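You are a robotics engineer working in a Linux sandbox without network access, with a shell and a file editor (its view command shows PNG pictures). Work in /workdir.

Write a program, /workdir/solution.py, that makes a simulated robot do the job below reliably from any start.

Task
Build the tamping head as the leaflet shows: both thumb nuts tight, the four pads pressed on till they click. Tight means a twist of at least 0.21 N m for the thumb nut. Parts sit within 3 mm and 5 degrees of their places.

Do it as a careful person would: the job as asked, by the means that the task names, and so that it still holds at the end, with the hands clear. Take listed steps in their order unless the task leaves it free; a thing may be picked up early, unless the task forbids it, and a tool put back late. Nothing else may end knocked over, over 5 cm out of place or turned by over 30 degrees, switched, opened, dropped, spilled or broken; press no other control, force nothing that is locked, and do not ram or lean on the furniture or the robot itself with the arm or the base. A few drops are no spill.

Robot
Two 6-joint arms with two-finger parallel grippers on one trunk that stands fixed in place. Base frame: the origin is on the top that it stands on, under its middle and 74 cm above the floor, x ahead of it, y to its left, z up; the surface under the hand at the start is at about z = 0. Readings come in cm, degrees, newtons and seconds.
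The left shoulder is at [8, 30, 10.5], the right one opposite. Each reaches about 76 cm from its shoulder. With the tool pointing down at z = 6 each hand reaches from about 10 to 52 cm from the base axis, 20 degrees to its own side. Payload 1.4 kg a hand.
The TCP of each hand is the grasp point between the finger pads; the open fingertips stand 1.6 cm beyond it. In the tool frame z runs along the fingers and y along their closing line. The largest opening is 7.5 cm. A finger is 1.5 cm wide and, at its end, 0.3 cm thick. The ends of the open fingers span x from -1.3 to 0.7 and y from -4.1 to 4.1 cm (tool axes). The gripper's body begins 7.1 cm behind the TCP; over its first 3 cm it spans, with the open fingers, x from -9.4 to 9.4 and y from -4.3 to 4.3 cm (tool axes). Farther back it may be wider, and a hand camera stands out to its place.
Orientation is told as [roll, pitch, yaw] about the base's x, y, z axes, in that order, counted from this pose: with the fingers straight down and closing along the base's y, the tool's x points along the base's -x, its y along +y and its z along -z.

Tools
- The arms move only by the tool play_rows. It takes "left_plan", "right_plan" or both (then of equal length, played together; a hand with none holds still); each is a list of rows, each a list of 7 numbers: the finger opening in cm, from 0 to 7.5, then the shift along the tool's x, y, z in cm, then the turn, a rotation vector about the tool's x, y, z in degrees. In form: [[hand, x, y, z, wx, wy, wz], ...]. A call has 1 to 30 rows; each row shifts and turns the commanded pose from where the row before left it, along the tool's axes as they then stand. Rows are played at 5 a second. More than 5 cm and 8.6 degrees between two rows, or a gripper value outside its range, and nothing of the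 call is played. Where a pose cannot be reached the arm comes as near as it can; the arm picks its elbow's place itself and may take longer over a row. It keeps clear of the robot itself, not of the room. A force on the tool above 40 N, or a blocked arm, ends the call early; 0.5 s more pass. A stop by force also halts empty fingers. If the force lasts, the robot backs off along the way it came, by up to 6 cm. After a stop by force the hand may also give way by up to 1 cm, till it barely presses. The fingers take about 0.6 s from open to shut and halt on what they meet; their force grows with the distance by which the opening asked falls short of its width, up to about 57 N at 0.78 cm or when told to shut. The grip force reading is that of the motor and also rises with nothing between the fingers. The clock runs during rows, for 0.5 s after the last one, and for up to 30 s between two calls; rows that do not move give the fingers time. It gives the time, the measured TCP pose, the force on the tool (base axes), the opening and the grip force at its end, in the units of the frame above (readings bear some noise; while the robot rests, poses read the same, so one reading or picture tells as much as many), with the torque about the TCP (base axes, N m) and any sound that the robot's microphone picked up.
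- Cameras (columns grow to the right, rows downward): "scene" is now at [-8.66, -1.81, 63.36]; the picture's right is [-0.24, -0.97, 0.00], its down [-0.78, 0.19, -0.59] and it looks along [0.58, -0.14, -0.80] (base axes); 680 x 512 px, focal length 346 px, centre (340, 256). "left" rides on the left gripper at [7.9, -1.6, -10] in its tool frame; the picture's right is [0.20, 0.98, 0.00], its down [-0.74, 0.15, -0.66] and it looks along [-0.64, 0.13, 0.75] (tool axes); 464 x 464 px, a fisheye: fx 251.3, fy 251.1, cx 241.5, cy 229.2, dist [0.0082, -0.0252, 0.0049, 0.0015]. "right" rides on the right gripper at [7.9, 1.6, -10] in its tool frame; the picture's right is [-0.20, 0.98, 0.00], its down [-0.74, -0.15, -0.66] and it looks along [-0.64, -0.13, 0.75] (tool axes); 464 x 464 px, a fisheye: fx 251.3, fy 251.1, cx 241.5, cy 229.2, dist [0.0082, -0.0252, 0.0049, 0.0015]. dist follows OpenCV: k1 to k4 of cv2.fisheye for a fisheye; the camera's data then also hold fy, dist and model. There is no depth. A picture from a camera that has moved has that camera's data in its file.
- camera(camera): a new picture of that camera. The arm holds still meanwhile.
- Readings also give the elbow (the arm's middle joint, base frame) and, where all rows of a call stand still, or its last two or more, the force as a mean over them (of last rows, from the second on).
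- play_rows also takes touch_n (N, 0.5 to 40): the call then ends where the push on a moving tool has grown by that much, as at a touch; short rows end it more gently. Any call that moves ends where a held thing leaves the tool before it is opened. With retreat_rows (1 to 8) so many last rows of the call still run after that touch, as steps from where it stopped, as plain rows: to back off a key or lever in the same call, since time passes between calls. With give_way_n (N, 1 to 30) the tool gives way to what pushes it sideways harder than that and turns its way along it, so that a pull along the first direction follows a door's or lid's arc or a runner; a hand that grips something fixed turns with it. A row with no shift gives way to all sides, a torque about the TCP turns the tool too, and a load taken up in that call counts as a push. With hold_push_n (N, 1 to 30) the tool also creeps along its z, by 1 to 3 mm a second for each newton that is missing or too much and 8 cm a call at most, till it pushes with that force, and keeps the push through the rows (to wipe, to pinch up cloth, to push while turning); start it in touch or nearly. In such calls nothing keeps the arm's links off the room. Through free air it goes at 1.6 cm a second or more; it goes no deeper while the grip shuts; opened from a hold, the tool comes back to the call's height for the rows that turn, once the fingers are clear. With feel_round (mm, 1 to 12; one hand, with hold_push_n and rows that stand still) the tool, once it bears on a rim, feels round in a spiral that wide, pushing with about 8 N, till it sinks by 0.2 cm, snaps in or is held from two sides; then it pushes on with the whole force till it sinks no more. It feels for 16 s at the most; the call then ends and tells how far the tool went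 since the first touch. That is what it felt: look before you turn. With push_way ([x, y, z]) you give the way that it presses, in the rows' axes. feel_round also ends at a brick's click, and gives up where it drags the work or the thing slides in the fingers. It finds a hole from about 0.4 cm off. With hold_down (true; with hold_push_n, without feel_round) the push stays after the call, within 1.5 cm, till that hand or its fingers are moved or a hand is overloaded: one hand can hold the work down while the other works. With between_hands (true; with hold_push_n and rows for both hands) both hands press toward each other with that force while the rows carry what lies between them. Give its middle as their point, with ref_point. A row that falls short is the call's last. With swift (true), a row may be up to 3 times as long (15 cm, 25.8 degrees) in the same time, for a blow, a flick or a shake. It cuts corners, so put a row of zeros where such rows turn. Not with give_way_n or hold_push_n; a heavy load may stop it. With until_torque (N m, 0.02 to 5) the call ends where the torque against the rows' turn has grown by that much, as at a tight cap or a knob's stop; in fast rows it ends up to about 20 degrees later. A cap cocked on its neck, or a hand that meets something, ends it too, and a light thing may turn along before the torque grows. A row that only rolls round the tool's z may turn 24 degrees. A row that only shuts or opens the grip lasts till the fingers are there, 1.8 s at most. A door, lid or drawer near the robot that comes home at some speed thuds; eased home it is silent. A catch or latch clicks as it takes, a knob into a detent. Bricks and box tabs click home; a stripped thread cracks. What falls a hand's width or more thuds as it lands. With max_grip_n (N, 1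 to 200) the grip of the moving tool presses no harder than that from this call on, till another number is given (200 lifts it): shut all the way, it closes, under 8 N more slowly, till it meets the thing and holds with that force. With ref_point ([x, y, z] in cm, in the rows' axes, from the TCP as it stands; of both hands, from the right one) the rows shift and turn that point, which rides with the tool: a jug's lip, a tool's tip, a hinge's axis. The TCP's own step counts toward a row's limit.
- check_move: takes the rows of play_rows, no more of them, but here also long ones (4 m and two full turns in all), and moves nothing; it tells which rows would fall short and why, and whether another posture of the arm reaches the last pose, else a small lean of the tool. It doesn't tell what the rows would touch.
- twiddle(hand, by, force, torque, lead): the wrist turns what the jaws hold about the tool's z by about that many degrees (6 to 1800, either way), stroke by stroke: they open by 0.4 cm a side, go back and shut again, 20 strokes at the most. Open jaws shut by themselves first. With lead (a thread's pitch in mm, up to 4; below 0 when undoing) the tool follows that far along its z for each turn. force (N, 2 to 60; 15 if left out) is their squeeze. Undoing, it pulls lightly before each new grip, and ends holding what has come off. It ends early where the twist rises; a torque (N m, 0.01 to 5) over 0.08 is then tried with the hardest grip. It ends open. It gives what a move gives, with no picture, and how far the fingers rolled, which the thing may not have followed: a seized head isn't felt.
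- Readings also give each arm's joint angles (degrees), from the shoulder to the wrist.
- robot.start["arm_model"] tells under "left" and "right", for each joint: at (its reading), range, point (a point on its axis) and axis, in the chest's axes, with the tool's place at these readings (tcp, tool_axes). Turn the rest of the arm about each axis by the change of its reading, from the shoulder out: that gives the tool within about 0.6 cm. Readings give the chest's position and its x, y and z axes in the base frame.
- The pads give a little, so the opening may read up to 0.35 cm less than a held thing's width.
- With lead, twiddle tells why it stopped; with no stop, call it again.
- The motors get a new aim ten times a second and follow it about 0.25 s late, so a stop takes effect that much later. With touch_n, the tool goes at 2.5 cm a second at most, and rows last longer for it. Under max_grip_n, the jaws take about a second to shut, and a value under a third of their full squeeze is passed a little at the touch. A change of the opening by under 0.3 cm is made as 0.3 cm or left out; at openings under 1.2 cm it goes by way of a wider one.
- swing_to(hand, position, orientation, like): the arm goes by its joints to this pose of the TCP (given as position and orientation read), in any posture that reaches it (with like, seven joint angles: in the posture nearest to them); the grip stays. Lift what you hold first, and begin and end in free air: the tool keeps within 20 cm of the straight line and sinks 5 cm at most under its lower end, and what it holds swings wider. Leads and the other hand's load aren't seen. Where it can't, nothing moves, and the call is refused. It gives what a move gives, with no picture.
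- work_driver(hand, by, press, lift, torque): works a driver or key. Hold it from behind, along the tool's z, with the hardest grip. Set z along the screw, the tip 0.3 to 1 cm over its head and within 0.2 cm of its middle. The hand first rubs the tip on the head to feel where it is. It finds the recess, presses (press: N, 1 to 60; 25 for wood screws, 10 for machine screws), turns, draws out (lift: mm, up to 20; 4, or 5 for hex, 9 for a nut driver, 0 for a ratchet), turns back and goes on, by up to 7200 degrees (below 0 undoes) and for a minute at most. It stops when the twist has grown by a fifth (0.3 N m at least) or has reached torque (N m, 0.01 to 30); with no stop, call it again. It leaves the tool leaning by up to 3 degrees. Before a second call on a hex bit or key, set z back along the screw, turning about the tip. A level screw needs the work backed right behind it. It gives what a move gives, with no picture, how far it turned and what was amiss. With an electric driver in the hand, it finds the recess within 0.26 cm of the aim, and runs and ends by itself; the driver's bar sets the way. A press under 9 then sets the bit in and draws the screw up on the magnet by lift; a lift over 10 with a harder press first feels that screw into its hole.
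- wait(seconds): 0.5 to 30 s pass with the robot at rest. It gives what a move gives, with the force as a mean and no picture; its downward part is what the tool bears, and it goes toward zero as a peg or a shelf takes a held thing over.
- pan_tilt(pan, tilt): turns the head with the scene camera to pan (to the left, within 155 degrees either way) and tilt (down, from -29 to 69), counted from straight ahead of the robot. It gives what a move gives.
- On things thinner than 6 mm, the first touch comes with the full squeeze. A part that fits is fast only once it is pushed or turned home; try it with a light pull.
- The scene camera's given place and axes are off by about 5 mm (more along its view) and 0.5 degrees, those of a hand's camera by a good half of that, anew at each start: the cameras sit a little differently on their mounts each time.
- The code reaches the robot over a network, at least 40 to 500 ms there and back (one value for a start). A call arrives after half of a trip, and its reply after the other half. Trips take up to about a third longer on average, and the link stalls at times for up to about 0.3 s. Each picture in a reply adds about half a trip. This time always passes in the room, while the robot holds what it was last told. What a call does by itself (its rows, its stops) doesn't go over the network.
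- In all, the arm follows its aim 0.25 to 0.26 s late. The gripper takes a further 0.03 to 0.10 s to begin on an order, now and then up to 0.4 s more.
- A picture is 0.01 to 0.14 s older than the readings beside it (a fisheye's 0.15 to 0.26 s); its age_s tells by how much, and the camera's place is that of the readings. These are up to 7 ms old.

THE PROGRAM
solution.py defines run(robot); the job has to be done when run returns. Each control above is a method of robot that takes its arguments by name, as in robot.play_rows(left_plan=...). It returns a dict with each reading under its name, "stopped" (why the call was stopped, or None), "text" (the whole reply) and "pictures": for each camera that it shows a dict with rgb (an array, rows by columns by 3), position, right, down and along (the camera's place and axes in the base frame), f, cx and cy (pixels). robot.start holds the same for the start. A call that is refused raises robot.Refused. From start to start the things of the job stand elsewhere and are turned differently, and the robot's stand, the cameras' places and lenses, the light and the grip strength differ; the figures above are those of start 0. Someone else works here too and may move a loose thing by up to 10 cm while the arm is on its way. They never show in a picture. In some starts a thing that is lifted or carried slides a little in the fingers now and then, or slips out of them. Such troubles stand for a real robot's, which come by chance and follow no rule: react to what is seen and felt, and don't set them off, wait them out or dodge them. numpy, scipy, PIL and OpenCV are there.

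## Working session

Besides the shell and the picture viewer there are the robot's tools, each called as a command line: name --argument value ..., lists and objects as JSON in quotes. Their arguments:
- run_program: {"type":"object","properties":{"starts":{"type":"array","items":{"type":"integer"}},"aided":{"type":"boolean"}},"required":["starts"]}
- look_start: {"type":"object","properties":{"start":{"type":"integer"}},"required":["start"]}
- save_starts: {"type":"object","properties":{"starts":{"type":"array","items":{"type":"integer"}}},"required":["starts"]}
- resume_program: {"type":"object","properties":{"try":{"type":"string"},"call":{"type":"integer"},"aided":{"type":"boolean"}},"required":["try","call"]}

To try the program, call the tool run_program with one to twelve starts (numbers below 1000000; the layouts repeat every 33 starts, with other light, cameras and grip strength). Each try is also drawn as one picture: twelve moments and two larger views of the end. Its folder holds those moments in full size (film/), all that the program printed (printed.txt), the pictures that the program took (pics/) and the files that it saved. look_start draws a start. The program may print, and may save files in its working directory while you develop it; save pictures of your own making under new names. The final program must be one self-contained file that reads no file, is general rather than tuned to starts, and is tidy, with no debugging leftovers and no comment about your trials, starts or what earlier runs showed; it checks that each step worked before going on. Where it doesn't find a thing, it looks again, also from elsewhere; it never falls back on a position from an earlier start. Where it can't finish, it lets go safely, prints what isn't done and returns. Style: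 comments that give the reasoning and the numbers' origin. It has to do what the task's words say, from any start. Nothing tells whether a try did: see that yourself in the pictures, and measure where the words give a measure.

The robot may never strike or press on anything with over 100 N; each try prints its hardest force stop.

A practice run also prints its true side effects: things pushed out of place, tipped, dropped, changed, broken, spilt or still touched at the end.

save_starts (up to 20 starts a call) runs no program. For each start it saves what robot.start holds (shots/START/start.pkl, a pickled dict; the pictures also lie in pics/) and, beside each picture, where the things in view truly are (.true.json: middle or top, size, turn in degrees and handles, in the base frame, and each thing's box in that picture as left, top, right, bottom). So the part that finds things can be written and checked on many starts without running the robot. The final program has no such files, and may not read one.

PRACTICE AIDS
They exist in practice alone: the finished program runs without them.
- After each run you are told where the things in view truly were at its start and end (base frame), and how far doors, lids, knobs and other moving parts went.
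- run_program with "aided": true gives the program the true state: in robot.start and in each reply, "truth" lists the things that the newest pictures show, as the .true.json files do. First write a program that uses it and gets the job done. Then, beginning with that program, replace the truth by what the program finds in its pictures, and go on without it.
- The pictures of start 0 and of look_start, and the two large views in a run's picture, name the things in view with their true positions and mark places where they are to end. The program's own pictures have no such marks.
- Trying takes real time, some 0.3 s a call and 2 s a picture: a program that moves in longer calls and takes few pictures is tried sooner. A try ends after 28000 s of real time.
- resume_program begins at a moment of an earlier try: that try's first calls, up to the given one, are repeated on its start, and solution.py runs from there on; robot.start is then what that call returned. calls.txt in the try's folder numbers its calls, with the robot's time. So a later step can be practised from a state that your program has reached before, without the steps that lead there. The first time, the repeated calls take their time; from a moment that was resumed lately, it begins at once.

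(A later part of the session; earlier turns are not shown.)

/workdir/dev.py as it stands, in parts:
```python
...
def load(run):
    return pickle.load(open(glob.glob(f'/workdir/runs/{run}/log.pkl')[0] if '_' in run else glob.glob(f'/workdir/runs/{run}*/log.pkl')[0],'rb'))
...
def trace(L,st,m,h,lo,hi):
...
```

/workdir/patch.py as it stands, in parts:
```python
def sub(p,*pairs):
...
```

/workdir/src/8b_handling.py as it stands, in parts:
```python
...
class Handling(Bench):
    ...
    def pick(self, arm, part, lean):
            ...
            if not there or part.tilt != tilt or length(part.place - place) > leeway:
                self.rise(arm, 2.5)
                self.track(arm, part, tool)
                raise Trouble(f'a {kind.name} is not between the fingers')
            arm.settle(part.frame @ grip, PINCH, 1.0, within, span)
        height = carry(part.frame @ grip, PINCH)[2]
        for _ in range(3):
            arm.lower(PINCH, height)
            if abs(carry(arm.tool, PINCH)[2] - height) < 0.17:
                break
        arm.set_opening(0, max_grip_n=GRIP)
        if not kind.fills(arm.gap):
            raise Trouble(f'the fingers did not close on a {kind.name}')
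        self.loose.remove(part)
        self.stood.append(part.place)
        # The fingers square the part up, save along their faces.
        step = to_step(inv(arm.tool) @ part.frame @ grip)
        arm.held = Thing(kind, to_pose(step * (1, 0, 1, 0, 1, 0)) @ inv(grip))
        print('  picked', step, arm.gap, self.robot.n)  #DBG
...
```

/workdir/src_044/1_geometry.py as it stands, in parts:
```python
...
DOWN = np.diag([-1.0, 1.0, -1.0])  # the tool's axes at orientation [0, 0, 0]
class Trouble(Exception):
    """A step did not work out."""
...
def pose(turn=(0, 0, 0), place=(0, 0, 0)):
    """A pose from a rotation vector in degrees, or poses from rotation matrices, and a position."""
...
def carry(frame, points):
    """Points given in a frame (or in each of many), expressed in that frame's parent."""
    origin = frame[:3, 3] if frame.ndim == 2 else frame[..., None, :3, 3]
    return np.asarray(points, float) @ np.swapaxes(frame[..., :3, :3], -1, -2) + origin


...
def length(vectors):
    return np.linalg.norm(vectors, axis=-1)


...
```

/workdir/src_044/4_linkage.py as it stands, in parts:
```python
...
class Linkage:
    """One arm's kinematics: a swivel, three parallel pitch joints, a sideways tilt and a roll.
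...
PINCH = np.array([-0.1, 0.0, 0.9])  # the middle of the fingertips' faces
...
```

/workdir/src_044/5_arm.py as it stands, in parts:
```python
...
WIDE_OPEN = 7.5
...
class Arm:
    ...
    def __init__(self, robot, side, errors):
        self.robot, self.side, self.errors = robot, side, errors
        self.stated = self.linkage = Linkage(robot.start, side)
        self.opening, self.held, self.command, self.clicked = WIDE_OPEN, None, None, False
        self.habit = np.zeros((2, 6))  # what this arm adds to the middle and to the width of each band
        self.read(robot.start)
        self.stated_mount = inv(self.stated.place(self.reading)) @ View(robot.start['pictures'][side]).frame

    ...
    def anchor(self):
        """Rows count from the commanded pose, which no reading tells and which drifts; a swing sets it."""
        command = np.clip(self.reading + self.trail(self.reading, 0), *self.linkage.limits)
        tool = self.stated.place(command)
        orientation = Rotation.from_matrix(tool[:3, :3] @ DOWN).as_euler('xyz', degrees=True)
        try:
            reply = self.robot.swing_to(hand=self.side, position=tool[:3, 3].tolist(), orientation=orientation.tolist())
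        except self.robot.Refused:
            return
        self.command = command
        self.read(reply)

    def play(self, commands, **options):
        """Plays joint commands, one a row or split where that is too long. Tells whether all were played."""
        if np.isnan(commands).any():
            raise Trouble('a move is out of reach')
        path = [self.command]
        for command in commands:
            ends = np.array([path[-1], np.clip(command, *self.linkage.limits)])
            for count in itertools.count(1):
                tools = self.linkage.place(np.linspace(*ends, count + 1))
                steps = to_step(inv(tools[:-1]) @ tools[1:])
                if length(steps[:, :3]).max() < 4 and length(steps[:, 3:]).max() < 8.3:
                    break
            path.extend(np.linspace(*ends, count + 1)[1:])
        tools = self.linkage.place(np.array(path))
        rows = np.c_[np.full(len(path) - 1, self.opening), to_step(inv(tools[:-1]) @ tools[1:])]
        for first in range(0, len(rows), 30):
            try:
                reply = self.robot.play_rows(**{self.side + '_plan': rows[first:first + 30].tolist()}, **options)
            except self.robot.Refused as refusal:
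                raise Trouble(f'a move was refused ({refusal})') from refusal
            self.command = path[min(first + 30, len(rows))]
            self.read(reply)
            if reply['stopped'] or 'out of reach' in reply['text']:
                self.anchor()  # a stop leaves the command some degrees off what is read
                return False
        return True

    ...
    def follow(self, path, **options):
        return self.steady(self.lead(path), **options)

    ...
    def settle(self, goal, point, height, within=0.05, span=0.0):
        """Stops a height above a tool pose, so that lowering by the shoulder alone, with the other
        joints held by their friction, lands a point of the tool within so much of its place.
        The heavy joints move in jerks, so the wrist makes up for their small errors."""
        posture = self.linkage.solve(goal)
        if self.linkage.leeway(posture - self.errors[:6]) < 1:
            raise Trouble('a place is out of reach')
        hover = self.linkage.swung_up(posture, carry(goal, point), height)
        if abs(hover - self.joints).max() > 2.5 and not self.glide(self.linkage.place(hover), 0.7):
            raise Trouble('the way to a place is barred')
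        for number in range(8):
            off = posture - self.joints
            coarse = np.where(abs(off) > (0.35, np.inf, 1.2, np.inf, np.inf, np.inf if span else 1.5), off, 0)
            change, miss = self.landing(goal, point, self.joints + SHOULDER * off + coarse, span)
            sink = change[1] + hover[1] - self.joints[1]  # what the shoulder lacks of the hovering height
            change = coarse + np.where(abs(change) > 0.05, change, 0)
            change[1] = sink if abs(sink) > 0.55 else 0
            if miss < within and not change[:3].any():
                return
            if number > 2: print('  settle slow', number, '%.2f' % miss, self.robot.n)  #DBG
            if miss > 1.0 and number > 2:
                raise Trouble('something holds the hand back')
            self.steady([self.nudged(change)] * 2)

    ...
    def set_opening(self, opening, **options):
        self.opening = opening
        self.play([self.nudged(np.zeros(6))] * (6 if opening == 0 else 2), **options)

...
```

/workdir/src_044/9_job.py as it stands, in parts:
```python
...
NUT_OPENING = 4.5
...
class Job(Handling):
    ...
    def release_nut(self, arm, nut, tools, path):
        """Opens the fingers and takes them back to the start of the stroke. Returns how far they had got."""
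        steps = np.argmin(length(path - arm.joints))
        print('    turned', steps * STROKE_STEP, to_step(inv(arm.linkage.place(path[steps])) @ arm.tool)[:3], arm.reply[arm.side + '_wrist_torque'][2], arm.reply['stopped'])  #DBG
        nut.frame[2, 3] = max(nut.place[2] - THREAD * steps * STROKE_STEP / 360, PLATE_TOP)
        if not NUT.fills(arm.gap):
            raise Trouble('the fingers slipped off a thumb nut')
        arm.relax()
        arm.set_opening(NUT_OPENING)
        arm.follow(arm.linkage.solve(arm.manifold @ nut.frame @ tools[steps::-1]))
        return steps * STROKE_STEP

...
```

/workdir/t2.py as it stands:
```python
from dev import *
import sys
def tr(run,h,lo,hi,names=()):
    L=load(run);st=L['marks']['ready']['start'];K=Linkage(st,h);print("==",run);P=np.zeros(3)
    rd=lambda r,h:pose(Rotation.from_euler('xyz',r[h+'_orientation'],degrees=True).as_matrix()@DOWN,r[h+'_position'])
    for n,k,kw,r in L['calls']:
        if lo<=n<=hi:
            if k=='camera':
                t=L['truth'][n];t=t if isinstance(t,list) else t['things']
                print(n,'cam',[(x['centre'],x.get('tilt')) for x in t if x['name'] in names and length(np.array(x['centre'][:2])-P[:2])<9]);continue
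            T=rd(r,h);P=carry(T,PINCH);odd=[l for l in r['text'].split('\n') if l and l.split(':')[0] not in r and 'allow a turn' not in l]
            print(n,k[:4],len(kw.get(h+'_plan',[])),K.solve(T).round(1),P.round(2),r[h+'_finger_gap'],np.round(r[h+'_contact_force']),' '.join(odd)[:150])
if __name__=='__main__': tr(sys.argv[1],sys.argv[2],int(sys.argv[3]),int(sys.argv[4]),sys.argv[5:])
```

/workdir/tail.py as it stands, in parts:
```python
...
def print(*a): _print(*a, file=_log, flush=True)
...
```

```bash
cd /workdir && cat src/7_plan.py
```

```text
# ---------------------------------------------------------------------------- planning

# The camera mast stands on a round foot at the origin and leans back to the head; these are the
# sizes by which the robot keeps clear of it. Each arm has a base plate.
MAST = [Solid(drum(5.3, 0, 6.2, -0.15)), Solid(box((-2.9, 2.9), (-2.1, 2.1), (0, 10.3))),
        Solid(np.vstack([drum(2.05, 9, 10, -0.1), drum(2.05, 51, 52, -14.8)]))]
ROBOT = MAST + [Solid(drum(9, 50, 72, -15))] + [Solid(box((3, 10.6), (19.4 * s, 40.6 * s), (0, 0.6))) for s in (1, -1)]
TUCKED = np.array([0, -60, 122, 76, 90, 0.0])  # the hand drawn in over its shoulder
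STOWED = np.array([0, -25, 55, 70, 90, 0.0])  # the hand as high as the head, so that it hides nothing of the mat
RAISED = np.array([0, -12, 78, 70, 90, 0.0])  # the hand about 30 cm ahead of its shoulder and as high
ROOMY = 4.0  # cm; more clearance than this is not told apart
LEANS = np.array([*range(-170, 51, 10), 55, 60, 64, 67, *range(70, 181, 10)])  # of the hand from a part's axis


def clearance(balls, solids, floor=0.0):
    """For each posture, the least gap from its balls to the solids and to a floor."""
    centres, radii = balls
    gaps = np.minimum(centres[..., 2] - radii - floor, ROOMY)
    radii = np.broadcast_to(radii, centres.shape[:-1])
    lowest, highest = centres - radii[..., None] - ROOMY, centres + radii[..., None] + ROOMY
    least, most = lowest.reshape(-1, 3).min(0), highest.reshape(-1, 3).max(0)
    for solid in solids:
        low, high = solid.corners.min(0), solid.corners.max(0)
        if (most > low).all() and (least < high).all():
            near = ((highest > low) & (lowest < high)).all(-1)
            gaps[near] = np.minimum(gaps[near], solid.distance(centres[near]) - radii[near])
    return gaps.min(-1)


def room(arm, joints, balls, solids, floor, opening=WIDE_OPEN):
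    """The clearance of an arm, also that of its hand and load from its own foot and upper arm."""
    centres, radii = balls
    gaps = clearance(balls, solids, floor)
    shoulder, elbow = np.moveaxis(arm.linkage.hinges(joints)[0][..., None, 1:3, :], -2, 0)
    for start, end, radius in (arm.stated.points[0] * (1, 1, 0), shoulder, 5.5), (shoulder, elbow, 4.5):
        span, offsets = end - start, centres[..., :-ARM_BALLS, :] - start
        share = np.clip((offsets * span).sum(-1) / (span * span).sum(-1), 0, 1)
        gaps = np.minimum(gaps, (length(offsets - share[..., None] * span) - radius - radii[:-ARM_BALLS]).min(-1))
    # The robot judges its distance from the mast by the command, which may lead the joints by 0.5 cm.
    close = clearance(balls, MAST, -9) < ROOMY
    if close.any():
        reading = joints[close] - arm.error(joints[close])
        commanded = clearance(arm.balls(reading + arm.trail(reading, 0), opening, stated=True), MAST, -9) - 0.5
        gaps = np.array(gaps)
        gaps[close] = np.minimum(gaps[close], np.where(commanded < ROOMY - 1, commanded, ROOMY))
    return gaps


def foot(arm):
    return Solid(drum(6.0, 0, 16) + arm.stated.points[0] * (1, 1, 0))


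def arm_solids(arm, joints):
    """An arm in a posture, as an obstacle for the other one."""
    centres, radii = arm.balls(joints, WIDE_OPEN, arm.held)
    corners = centres[:, None] + radii[:, None, None] * np.vstack([np.eye(3), -np.eye(3)]) * 1.2
    upper = np.vstack([corners[-ARM_BALLS:-6].reshape(-1, 3), foot(arm).corners[12:]])
    return [Solid(piece.reshape(-1, 3)) for piece in (corners[:-ARM_BALLS], corners[-7:], upper)] + [foot(arm)]


def spins(kind):
    """The turns about the upright that leave a part as it is."""
    return pose(turns(Z, np.arange(0, 360, kind.symmetry or 10)))


def grips(kind, tilt=0):
    """Tool poses in a part's frame, by lean and by yaw. The hand may lean about the line along
    which its fingers close: their faces stay upright, and it reaches farther and higher.
    A steep lean brings the camera down among the things on the mat, unless the part is taken near its top."""
    leans = np.radians(LEANS)
    heights = np.minimum(4.2 + 8.4 * np.sin(leans) - 11.8 * np.cos(leans), kind.top - 0.25)
    heights = np.where((abs(LEANS) <= 70) & (heights > kind.grip), heights, kind.grip)
    places = np.outer(heights, Z)
    if kind is BARREL and not tilt:  # at the steepest lean that the camera allows, the fingers' ends add some reach
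        places[LEANS == 67] -= 0.6 * X
    frame = kind.resting(tilt, 0, np.zeros(3))
    pinches = frame @ spins(kind) @ pose(turns(Y, -LEANS) @ DOWN, places)[:, None]
    pinches[..., 2, 3] = np.maximum(pinches[..., 2, 3], 1.05)  # the fingertips then end 0.2 cm over the mat
    return inv(frame) @ pinches @ shift(*-PINCH)


def effort(arm, tools, lift, opening, solids, guided=True, lenient=False, mat=0.0):
    """How awkward each tool pose is, along with the one a lift above it; infinite where it won't do.
    The fingers have to close level and point downward. A guided part has to move straight up and down.
    A plan keeps a reserve for how a part will lie in the hand; the move itself is judged leniently."""
    costs = np.full(tools.shape[:-2], np.inf)
    level = (abs(tools[..., 2, 1]) < 0.1) & (tools[..., 2, 2] < -0.2)
    tools = tools[level]
    lifted = arm.linkage.solve(shift(z=lift) @ tools) if guided else arm.linkage.above(tools, lift)
    joints = np.stack([arm.linkage.solve(tools), lifted])
    leeway = arm.linkage.leeway(joints - arm.errors[:6]).min(0)
    gaps = np.full(leeway.shape, -np.inf)
    reached = leeway > (1.5 if lenient else 5 if guided else 3)
    if reached.any():
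        balls = arm.balls(joints[:, reached], opening)
        floor = mat + np.where(balls[1] < 1.5, -1.2, -0.3)  # the fingertips may come down to the mat
        gaps[reached] = room(arm, joints[:, reached], balls, solids, floor, opening).min(0)
    cost = (np.maximum(16 - leeway, 0) / 8) ** 2 + (np.maximum(1.3 - gaps, 0) / 0.5) ** 2
    cost += (joints[0, :, 5] / 150) ** 2 + ((joints[0, :, 4] - 90) / 60) ** 2
    cost += (np.maximum(joints[0, :, 0] - 65, 0) / 12) ** 2  # across its chest the robot may balk
    costs[level] = np.where(gaps > (-0.2 if lenient else 0.15), cost, np.inf)
    return costs


def grasping(arm, part, solids):
    """By lean and yaw, the effort of a grasp of a part. Far out, an arm may take the mat to be 0.5 cm off level."""
    mat = carry(part.frame, part.kind.corners)[:, 2].min()
    return effort(arm, part.frame @ grips(part.kind, part.tilt), LIFT, narrow(part.kind), solids, False, mat=mat)


def off_axis(cameras, points):
    """For each camera pose, how many degrees off its axis the outermost of some points lies."""
    return np.degrees(np.arccos(unit(carry(inv(cameras), points))[..., 2])).max(-1)


def overlook(arm, tool, solids):
    """A posture about straight above a tool pose, with the hand and its load over all loose parts, and
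    with the mat under that pose well within the picture."""
    changes = box(range(-44, 1, 2), range(-15, 31, 5), range(-25, 46, 5))
    joints = arm.linkage.solve(tool) + np.insert(changes, [0, 3, 3], 0, 1)
    balls, tools = arm.balls(joints, WIDE_OPEN, arm.held), arm.linkage.place(joints)
    cost = length(tools[:, :3, 3] - tool[:3, 3] - 8 * Z) + length(to_step(inv(tool) @ tools)[:, 3:]) / 8
    cost += np.maximum(off_axis(tools @ arm.mount, [tool[:3, 3] * (1, 1, 0)]) - 33, 0) / 2
    cost += 4 * np.maximum(2.5 - room(arm, joints, balls, solids, 7.5), 0)
    return joints[np.argmin(cost + 9 * np.maximum(4 - arm.linkage.leeway(joints), 0))]


def route(arm, goal, solids):
    """Postures that lead to a goal posture with room to spare, and high over the parts on a long way."""
    start = arm.joints

    def lifted(joints):
        return [joints] + [joints + (hub - joints) * share * (PITCH if share < 1 else [0, 1, 1, 1, 1, 1])
                           for hub in (RAISED, TUCKED) for share in (0.25, 0.5, 0.75, 1)]

    def duration(stops):
        return abs(np.diff(stops, axis=0) * (1.5, 1.5, 1, 0.7, 0.5, 0.4)).max(1).sum()

    def judge(stops):
        """By how much a way is roomier than wanted, whether it will do at a pinch, and its postures."""
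        path = np.vstack([np.linspace(a, b, int(duration([a, b]) / 3) + 2)[1:] for a, b in zip(stops, stops[1:])
                          if duration([a, b]) > 0] or [goal[None]])
        postures = np.vstack([start, path])
        centres, radii = arm.balls(postures, arm.opening, arm.held)
        gaps = room(arm, postures, (centres, radii), solids, -3, arm.opening)
        heights = (centres[..., 2] - radii).min(1)
        # Near its ends the way may be as tight and as low as they are.
        ways = [length(centres[:, 0] - centres[end, 0]) for end in (0, -1)]
        wanted = np.minimum.reduce([gaps[0] + 0.25 * ways[0], gaps[-1] + 0.25 * ways[1], 0 * gaps + 3.2])
        high = np.minimum.reduce([heights[0] + 0.4 * ways[0] - 1.5, heights[-1] + 0.4 * ways[1] - 1.5, 0 * gaps + 11])
        least = np.minimum.reduce([gaps[0] + 0.06 * ways[0], gaps[-1] + 0.06 * ways[1], 0 * gaps + 1.2]) - 0.2
        will_do = (gaps > least).all() and heights.min() > min(*heights[[0, -1]], 3) - 0.3
        return will_do, min((gaps - wanted).min() + 0.2, (heights - high).min()), path

    best, draws = (False, -np.inf), np.random.default_rng(0)
    tries = [np.array([start, up, down, goal]) for up in lifted(start) for down in lifted(goal)]
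    for stops in sorted(tries, key=duration):
        best = max(best, (*judge(stops), stops), key=lambda entry: entry[:2])
        if best[0] and best[1] >= 0:
            return best[2]
    # A tight corner: the best way so far gets a further stop near each end, and its stops are shifted at random.
    stops = np.insert(best[3], [1, 3], 0.7 * best[3][[0, 3]] + 0.3 * best[3][[1, 2]], 0)
    best = (*best[:3], stops)
    low, high = arm.linkage.low + (5, 15, 20, 5, 30, 6), arm.linkage.high - (5, 5, 25, 5, 30, 6)
    for number in range(400):
        stops = best[3].copy()
        stops[draws.integers(1, 5)] += draws.normal(0, (1, 1, 1.5, 1.5, 1.5, 2)) * draws.choice([1.5, 4, 10])
        stops[1:-1] = np.clip(stops[1:-1], low, high)
        best = max(best, (*judge(stops), stops), key=lambda entry: entry[:2])
        if best[0] and (best[1] >= 0 or number > 100):
            return best[2]
    raise Trouble(f'there is no clear way for the {arm.side} arm')


def lookouts(arm, points, solids, count, distances):
    """Postures, unlike each other, from which the hand's camera sees all the points, with ample room."""
    draws = np.random.default_rng(0).uniform(-1, 1, (6000, 6))
    joints = (0, 25, 70, 55, 90, 0) + draws * (25, 50, 55, 28, 35, 105)
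    joints[:, 0] += arm.linkage.swivel_to(points.mean(0))
    cameras = arm.linkage.place(joints) @ arm.mount
    off, away = off_axis(cameras, points), length(cameras[:, :3, 3] - points.mean(0))
    steep = (cameras[:, 2, 3] - points[:, 2].mean()) / away
    cost = np.maximum(off - 38, 0) / 3 + abs(away - np.clip(away, *distances)) / 4 + np.maximum(0.6 - steep, 0) * 12
    order = [i for i in np.argsort(cost)[:600] if off[i] < 50]
    if not order:
        return []
    gaps = room(arm, joints[order], arm.balls(joints[order], WIDE_OPEN), solids, 8)
    order = np.array(order, int)[(gaps >= ROOMY) & (arm.linkage.leeway(joints[order]) > 4)]
    if not len(order):
        return []
    joints, cost = joints[order], cost[order]
    chosen = [np.argmin(cost + off[order] / 20)]
    while len(chosen) < min(count, len(joints)):
        apart = length((joints[:, None] - joints[chosen]) * (1, 1.5, 1.5, 1.5, 1.2, 0.6)).min(1)
        chosen.append(np.argmax(apart - 20 * cost))
    return joints[chosen]
```

```bash
cd /workdir && cat > t.py <<'E'
from dev import *
rows=[]
rd=lambda r,h:pose(Rotation.from_euler('xyz',r[h+'_orientation'],degrees=True).as_matrix()@DOWN,r[h+'_position'])
for d in sorted(glob.glob('runs/043_start*/log.pkl')+glob.glob('runs/044_start*/log.pkl')):
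    L=pickle.load(open(d,'rb'));st=L['marks']['ready']['start'];K={h:Linkage(st,h) for h in('left','right')};prev={};streak={'left':0,'right':0}
    for n,k,kw,r in L['calls']:
        if k not in('play_rows','swing_to'): continue
        h=kw.get('hand') or('left' if 'left_plan' in kw else 'right');T=rd(r,h);P=carry(T,PINCH)
        six=k=='play_rows' and len(kw[h+'_plan'])==6 and 'max_grip_n' not in kw and h in prev and length(P-prev[h])<5
        streak[h]=streak[h]+1 if six else 0
        if six: rows.append((r[h+'_joint angles'][3],abs(P-prev[h])[2],streak[h],length((P-prev[h])[:2])))
        prev[h]=P
R=np.array(rows);print(K['left'].straight)
for a,b in zip([0,25,30,35,40,45,50,55,60,70,90,110],[25,30,35,40,45,50,55,60,70,90,110,180]):
    m=(R[:,0]>=a)&(R[:,0]<b);m2=m&(R[:,2]>1)
    if m2.any(): print(a,b,'first',(m&(R[:,2]==1)).sum(),'later',m2.sum(),'dz p50/p90/max',np.percentile(R[m2,1],[50,90,100]),'xy',np.percentile(R[m2,3],[50,90,100]))
E
python t.py
```

```text
13.777476438947815
0 25 first 9 later 15 dz p50/p90/max [0.52 1.86 3.73] xy [0.2  0.93 1.14]
25 30 first 10 later 22 dz p50/p90/max [0.66 1.73 3.51] xy [0.39 0.66 1.13]
30 35 first 9 later 21 dz p50/p90/max [0.33 2.24 4.06] xy [0.28 0.92 1.45]
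35 40 first 17 later 30 dz p50/p90/max [0.17 1.85 3.38] xy [0.28 0.65 0.92]
40 45 first 11 later 18 dz p50/p90/max [0.13 0.83 1.36] xy [0.19 0.42 0.61]
45 50 first 13 later 35 dz p50/p90/max [0.07 0.29 0.9 ] xy [0.16 0.45 0.57]
50 55 first 39 later 73 dz p50/p90/max [0.08 0.97 2.35] xy [0.16 0.33 0.82]
55 60 first 32 later 24 dz p50/p90/max [0.03 0.32 1.  ] xy [0.18 0.38 0.52]
60 70 first 104 later 109 dz p50/p90/max [0.05 0.8  1.95] xy [0.18 0.38 0.79]
70 90 first 328 later 406 dz p50/p90/max [0.02 0.24 1.77] xy [0.15 0.31 0.92]
90 110 first 314 later 288 dz p50/p90/max [0.02 0.13 2.33] xy [0.13 0.26 0.63]
110 180 first 157 later 126 dz p50/p90/max [0.02 0.17 1.41] xy [0.12 0.25 0.43]
```

```bash
cd /workdir && python t.py 044_start154 right 440 625 | awk '$2>15' | sed 's/dc.*lag/lag/' | cut -c1-60 | paste - - ; python t2.py 044_start154 right 440 625 | grep swin | cut -c1-40
```

```text
0 25 first 9 later 15 dz p50/p90/max [0.52 1.86 3.73] xy [0.	25 30 first 10 later 22 dz p50/p90/max [0.66 1.73 3.51] xy [
30 35 first 9 later 21 dz p50/p90/max [0.33 2.24 4.06] xy [0	35 40 first 17 later 30 dz p50/p90/max [0.17 1.85 3.38] xy [
40 45 first 11 later 18 dz p50/p90/max [0.13 0.83 1.36] xy [	45 50 first 13 later 35 dz p50/p90/max [0.07 0.29 0.9 ] xy [
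50 55 first 39 later 73 dz p50/p90/max [0.08 0.97 2.35] xy [	55 60 first 32 later 24 dz p50/p90/max [0.03 0.32 1.  ] xy [
60 70 first 104 later 109 dz p50/p90/max [0.05 0.8  1.95] xy	70 90 first 328 later 406 dz p50/p90/max [0.02 0.24 1.77] xy
90 110 first 314 later 288 dz p50/p90/max [0.02 0.13 2.33] x	110 180 first 157 later 126 dz p50/p90/max [0.02 0.17 1.41] 
496 swin 0 [ 13.9  29.8  63.4  83.   81.
604 swin 0 [ 10.9  28.6  71.   76.1 101.
```

```bash
cd /workdir && cat > t3.py <<'E'
from dev import *
import sys
L=load(sys.argv[1]);st=L['marks']['ready']['start']
np.set_printoptions(precision=1,suppress=True,linewidth=200,floatmode='fixed')
trace(L,st,None,sys.argv[2],int(sys.argv[3]),int(sys.argv[4]))
E
python t3.py 044_start154 right 490 625 | awk '$2>15' | sed 's/dc.*lag/lag/' | cut -c1-60 | paste - - ;  python t3.py 044_start141 left 420 560 | awk '$2>15' | sed 's/dc.*lag/lag/' | cut -c1-60 | paste - -
```

```text
490 18 lag [ 0.9 -0.8  0.5 -0.3  0.7 -0.0]	494 30 lag [ 0.3  0.5  0.1  0.3 -0.4  1.3]
503 20 lag [-0.3  1.1 -0.9  0.8  0.8  3.3]	506 27 lag [ 0.3 -1.0 -0.8  0.4 -0.7 -0.5]
509 21 lag [-0.4  1.0 -0.1  0.0  0.0  2.1]	512 27 lag [ 0.3 -1.3 -0.6  0.3 -0.7 -0.4]
516 21 lag [-0.4 -0.1 -0.7  0.7  0.2  3.2]	519 27 lag [ 0.5 -0.1 -0.7  0.6 -0.7 -0.2]
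521 22 lag [-0.4 -1.3 -0.9  0.8  0.8  3.4]	524 27 lag [ 0.4  0.3  0.4  0.2 -0.7 -0.2]
527 21 lag [-0.2 -2.0 -0.6  0.6  0.8  3.3]	530 26 lag [ 0.4 -1.6 -0.0 -0.0 -0.5 -0.4]
533 21 lag [-0.1 -2.1 -0.2  0.3  0.9  3.3]	536 26 lag [ 0.5 -1.8  0.2 -0.1 -0.8 -0.6]
539 22 lag [-0.1 -2.0  0.1  0.0  1.2  3.5]	542 26 lag [ 0.6 -2.0  0.8 -0.4 -0.6 -0.1]
546 22 lag [-0.2 -1.7 -0.1  0.1  0.9  3.6]	549 26 lag [ 0.8 -0.5  0.6 -0.4 -0.6 -0.1]
554 21 lag [-0.0 -2.3  0.3 -0.2  1.3  3.7]	557 26 lag [ 0.6 -2.0  0.8 -0.4 -0.7 -0.4]
561 21 lag [-0.1 -1.8 -0.2  0.3  1.0  3.6]	564 27 lag [ 0.6 -1.9  0.6 -0.3 -0.6 -0.3]
567 21 lag [-0.0 -2.4  0.1  0.1  1.0  3.8]	570 26 lag [ 0.7 -1.9  1.0 -0.5 -0.6 -0.1]
578 22 lag [-0.1 -2.1 -0.1  0.1  1.4  3.7]	581 26 lag [ 0.8 -2.0  0.9 -0.4 -0.6  0.1]
590 21 lag [-0.2 -2.3 -0.0 -0.1  1.0  3.4]	593 26 lag [ 0.6 -2.3  1.3 -0.4 -0.5 -0.3]
603 21 lag [-0.4 -2.5  0.2  0.6  0.7  7.9]	607 25 lag [ 0.3 -0.9 -1.0  0.8 -0.7 -0.4]
624 30 lag [ 0.1  0.6  1.1  0.6  0.6 -0.6]	
421 28 lag [-0.4 -1.4  0.9 -0.2 -0.0 -2.9]	424 30 lag [ 0.5 -1.3  1.3 -1.2  0.3  3.2]
427 28 lag [-0.4 -1.5  1.1 -0.4  0.0 -2.8]	430 30 lag [ 0.5 -1.1  1.1 -1.1  0.3  3.3]
433 28 lag [-0.3 -1.2  1.2 -0.5  0.1 -2.7]	436 30 lag [ 0.5 -1.0  1.1 -1.4  0.4  3.5]
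439 29 lag [-0.4 -1.1  0.8 -0.1 -0.0 -2.8]	442 30 lag [ 0.5 -1.0  1.4 -1.4  0.4  3.3]
449 18 lag [ 0.6 -1.7  1.5 -1.4 -0.0  0.9]	453 29 lag [-0.2  0.7  0.7 -0.7  0.5 -0.4]
459 19 lag [ 0.2  1.0 -0.3  0.4 -0.2 -3.4]	462 24 lag [-0.4 -1.3 -0.2  0.2  0.8  0.7]
466 20 lag [ 0.3 -1.7 -1.0  1.0  0.1 -3.4]	469 24 lag [-0.4 -0.4 -0.3  0.2  0.6  0.5]
471 20 lag [ 0.4 -0.5 -0.4  0.6  0.1 -3.3]	474 25 lag [-0.3 -0.3 -0.1  0.1  0.7  0.7]
477 20 lag [ 0.3 -2.3  0.0  0.2 -0.0 -3.1]	480 24 lag [-0.2 -2.0  0.3 -0.1  0.7  0.7]
483 19 lag [ 0.4 -1.9  0.2  0.1  0.4 -3.0]	486 25 lag [-0.4 -0.7  1.1 -0.7  0.6  0.4]
493 19 lag [ 0.4 -2.3  0.2 -0.3  0.0 -2.9]	496 25 lag [-0.2 -2.0  0.9 -0.4  0.7  0.9]
503 20 lag [ 0.6 -2.1  0.3 -0.6  0.1 -3.1]	506 25 lag [-0.1 -0.6  1.3 -0.6  0.6  0.9]
511 19 lag [ 0.5 -2.4 -0.4 -0.3 -0.2 -2.9]	514 25 lag [-0.2 -2.1  1.5 -0.6  0.7  0.8]
521 19 lag [ 0.5 -2.7 -0.0 -0.9 -0.4 -1.3]	524 24 lag [-0.2 -2.4  1.4 -0.8  0.7  0.9]
536 19 lag [ 0.6 -2.6  0.0 -0.4 -0.3 -2.8]	539 25 lag [-0.2 -2.5  1.8 -1.1  0.6  0.7]
542 19 lag [ 0.5 -2.6  0.3 -0.8 -0.5 -2.6]	545 25 lag [-0.1 -2.5  1.6 -0.8  0.8  1.1]
```

```bash
cd /workdir && cat > p1.py <<'E'
from patch import sub
sub('5_arm.py',
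'''        self.opening, self.held, self.command, self.clicked = WIDE_OPEN, None, None, False
''','''        self.opening, self.held, self.command, self.clicked = WIDE_OPEN, None, None, False
        self.adrift = False  # whether the command still has to be set anew
''',
'''        except self.robot.Refused:
            return
        self.command = command
''','''        except self.robot.Refused:  # as when the arm is close to the robot itself
            self.adrift = True
            return
        self.command, self.adrift = command, False
''',
'''            raise Trouble('a move is out of reach')
        path = [self.command]
''','''            raise Trouble('a move is out of reach')
        if self.adrift:
            self.anchor()
        path = [self.command]
''',
'''        for number in range(8):
            off = posture - self.joints
            coarse = np.where(abs(off) > (0.35, np.inf, 1.2, np.inf, np.inf, np.inf if span else 1.5), off, 0)
''','''        elbow = 1.2 if posture[2] > self.linkage.straight + 30 else 3.0  # nearly straight, it wanders and matters little
        for number in range(8):
            off = posture - self.joints
            coarse = np.where(abs(off) > (0.35, np.inf, elbow, np.inf, np.inf, np.inf if span else 1.5), off, 0)
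''')
sub('8b_handling.py',
'''            if abs(carry(arm.tool, PINCH)[2] - height) < 0.17:
                break
''','''            if (miss := abs(carry(arm.tool, PINCH)[2] - height)) < 0.17:
                break
        if miss > 0.9:
            raise Trouble(f'the hand does not get down to a {kind.name}')
''')
sub('9_job.py',
'''        arm.set_opening(NUT_OPENING)
        arm.follow(''','''        arm.set_opening(NUT_OPENING)
        arm.anchor()  # the command drifts by some 0.2 degrees a stroke
        arm.follow(''')
E
python p1.py; ./build.sh; python lint.py; cat lint.py | head -30
```

```text
once: []
unused in manifold_outline {'eye'}
unused in leaflet_outline {'eye'}
undefined: set()
1051 121 elbow = 1.2 if posture[2] > self.linkage.straight + 30 else 3.0  # nearly straight, it wanders and matters little
2360 lines
import ast,re,collections,sys
s=open('solution.py').read();t=ast.parse(s)
names=collections.Counter(re.findall(r'[A-Za-z_]\w*',re.sub(r'""".*?"""|#.*','',s,flags=0)))
defs=set()
for n in ast.walk(t):
    if isinstance(n,(ast.FunctionDef,ast.ClassDef)): defs.add(n.name)
    if isinstance(n,ast.Name) and isinstance(n.ctx,ast.Store): defs.add(n.id)
    if isinstance(n,ast.Attribute) and isinstance(n.ctx,ast.Store): defs.add(n.attr)
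    if isinstance(n,ast.arg): defs.add(n.arg)
print('once:',sorted(d for d in defs if names[d]<2))
for f in ast.walk(t):
    if isinstance(f,ast.FunctionDef):
        st={n.id for n in ast.walk(f) if isinstance(n,ast.Name) and isinstance(n.ctx,ast.Store)}|{a.arg for a in f.args.args}
        ld={n.id for n in ast.walk(f) if isinstance(n,ast.Name) and isinstance(n.ctx,ast.Load)}
        u=st-ld-{'_','self'}
        if u: print('unused in',f.name,u)
import builtins
top={n.id for n in ast.walk(t) if isinstance(n,ast.Name) and isinstance(n.ctx,ast.Load)}
print('undefined:',top-defs-set(dir(builtins))-{'np','cv2','copy','itertools','ConvexHull','Rotation','trouble','refusal'})
for i,l in enumerate(s.split('\n'),1):
    if len(l)>120: print(i,len(l),l.strip())
print(len(s.split('\n')),'lines')
```

```bash
cd /workdir && cat > p1.py <<'E'
from patch import sub
sub('5_arm.py',
'''        elbow = 1.2 if posture[2] > self.linkage.straight + 30 else 3.0  # nearly straight, it wanders and matters little
''','''        elbow = 1.2 if posture[2] > self.linkage.straight + 30 else 3.0  # it wanders when nearly straight
''')
E
python p1.py; ./build.sh; python lint.py | tail -2; ./build.sh e0.py; rm -rf src_045; cp -r src src_045
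```

```text
undefined: set()
2360 lines
```

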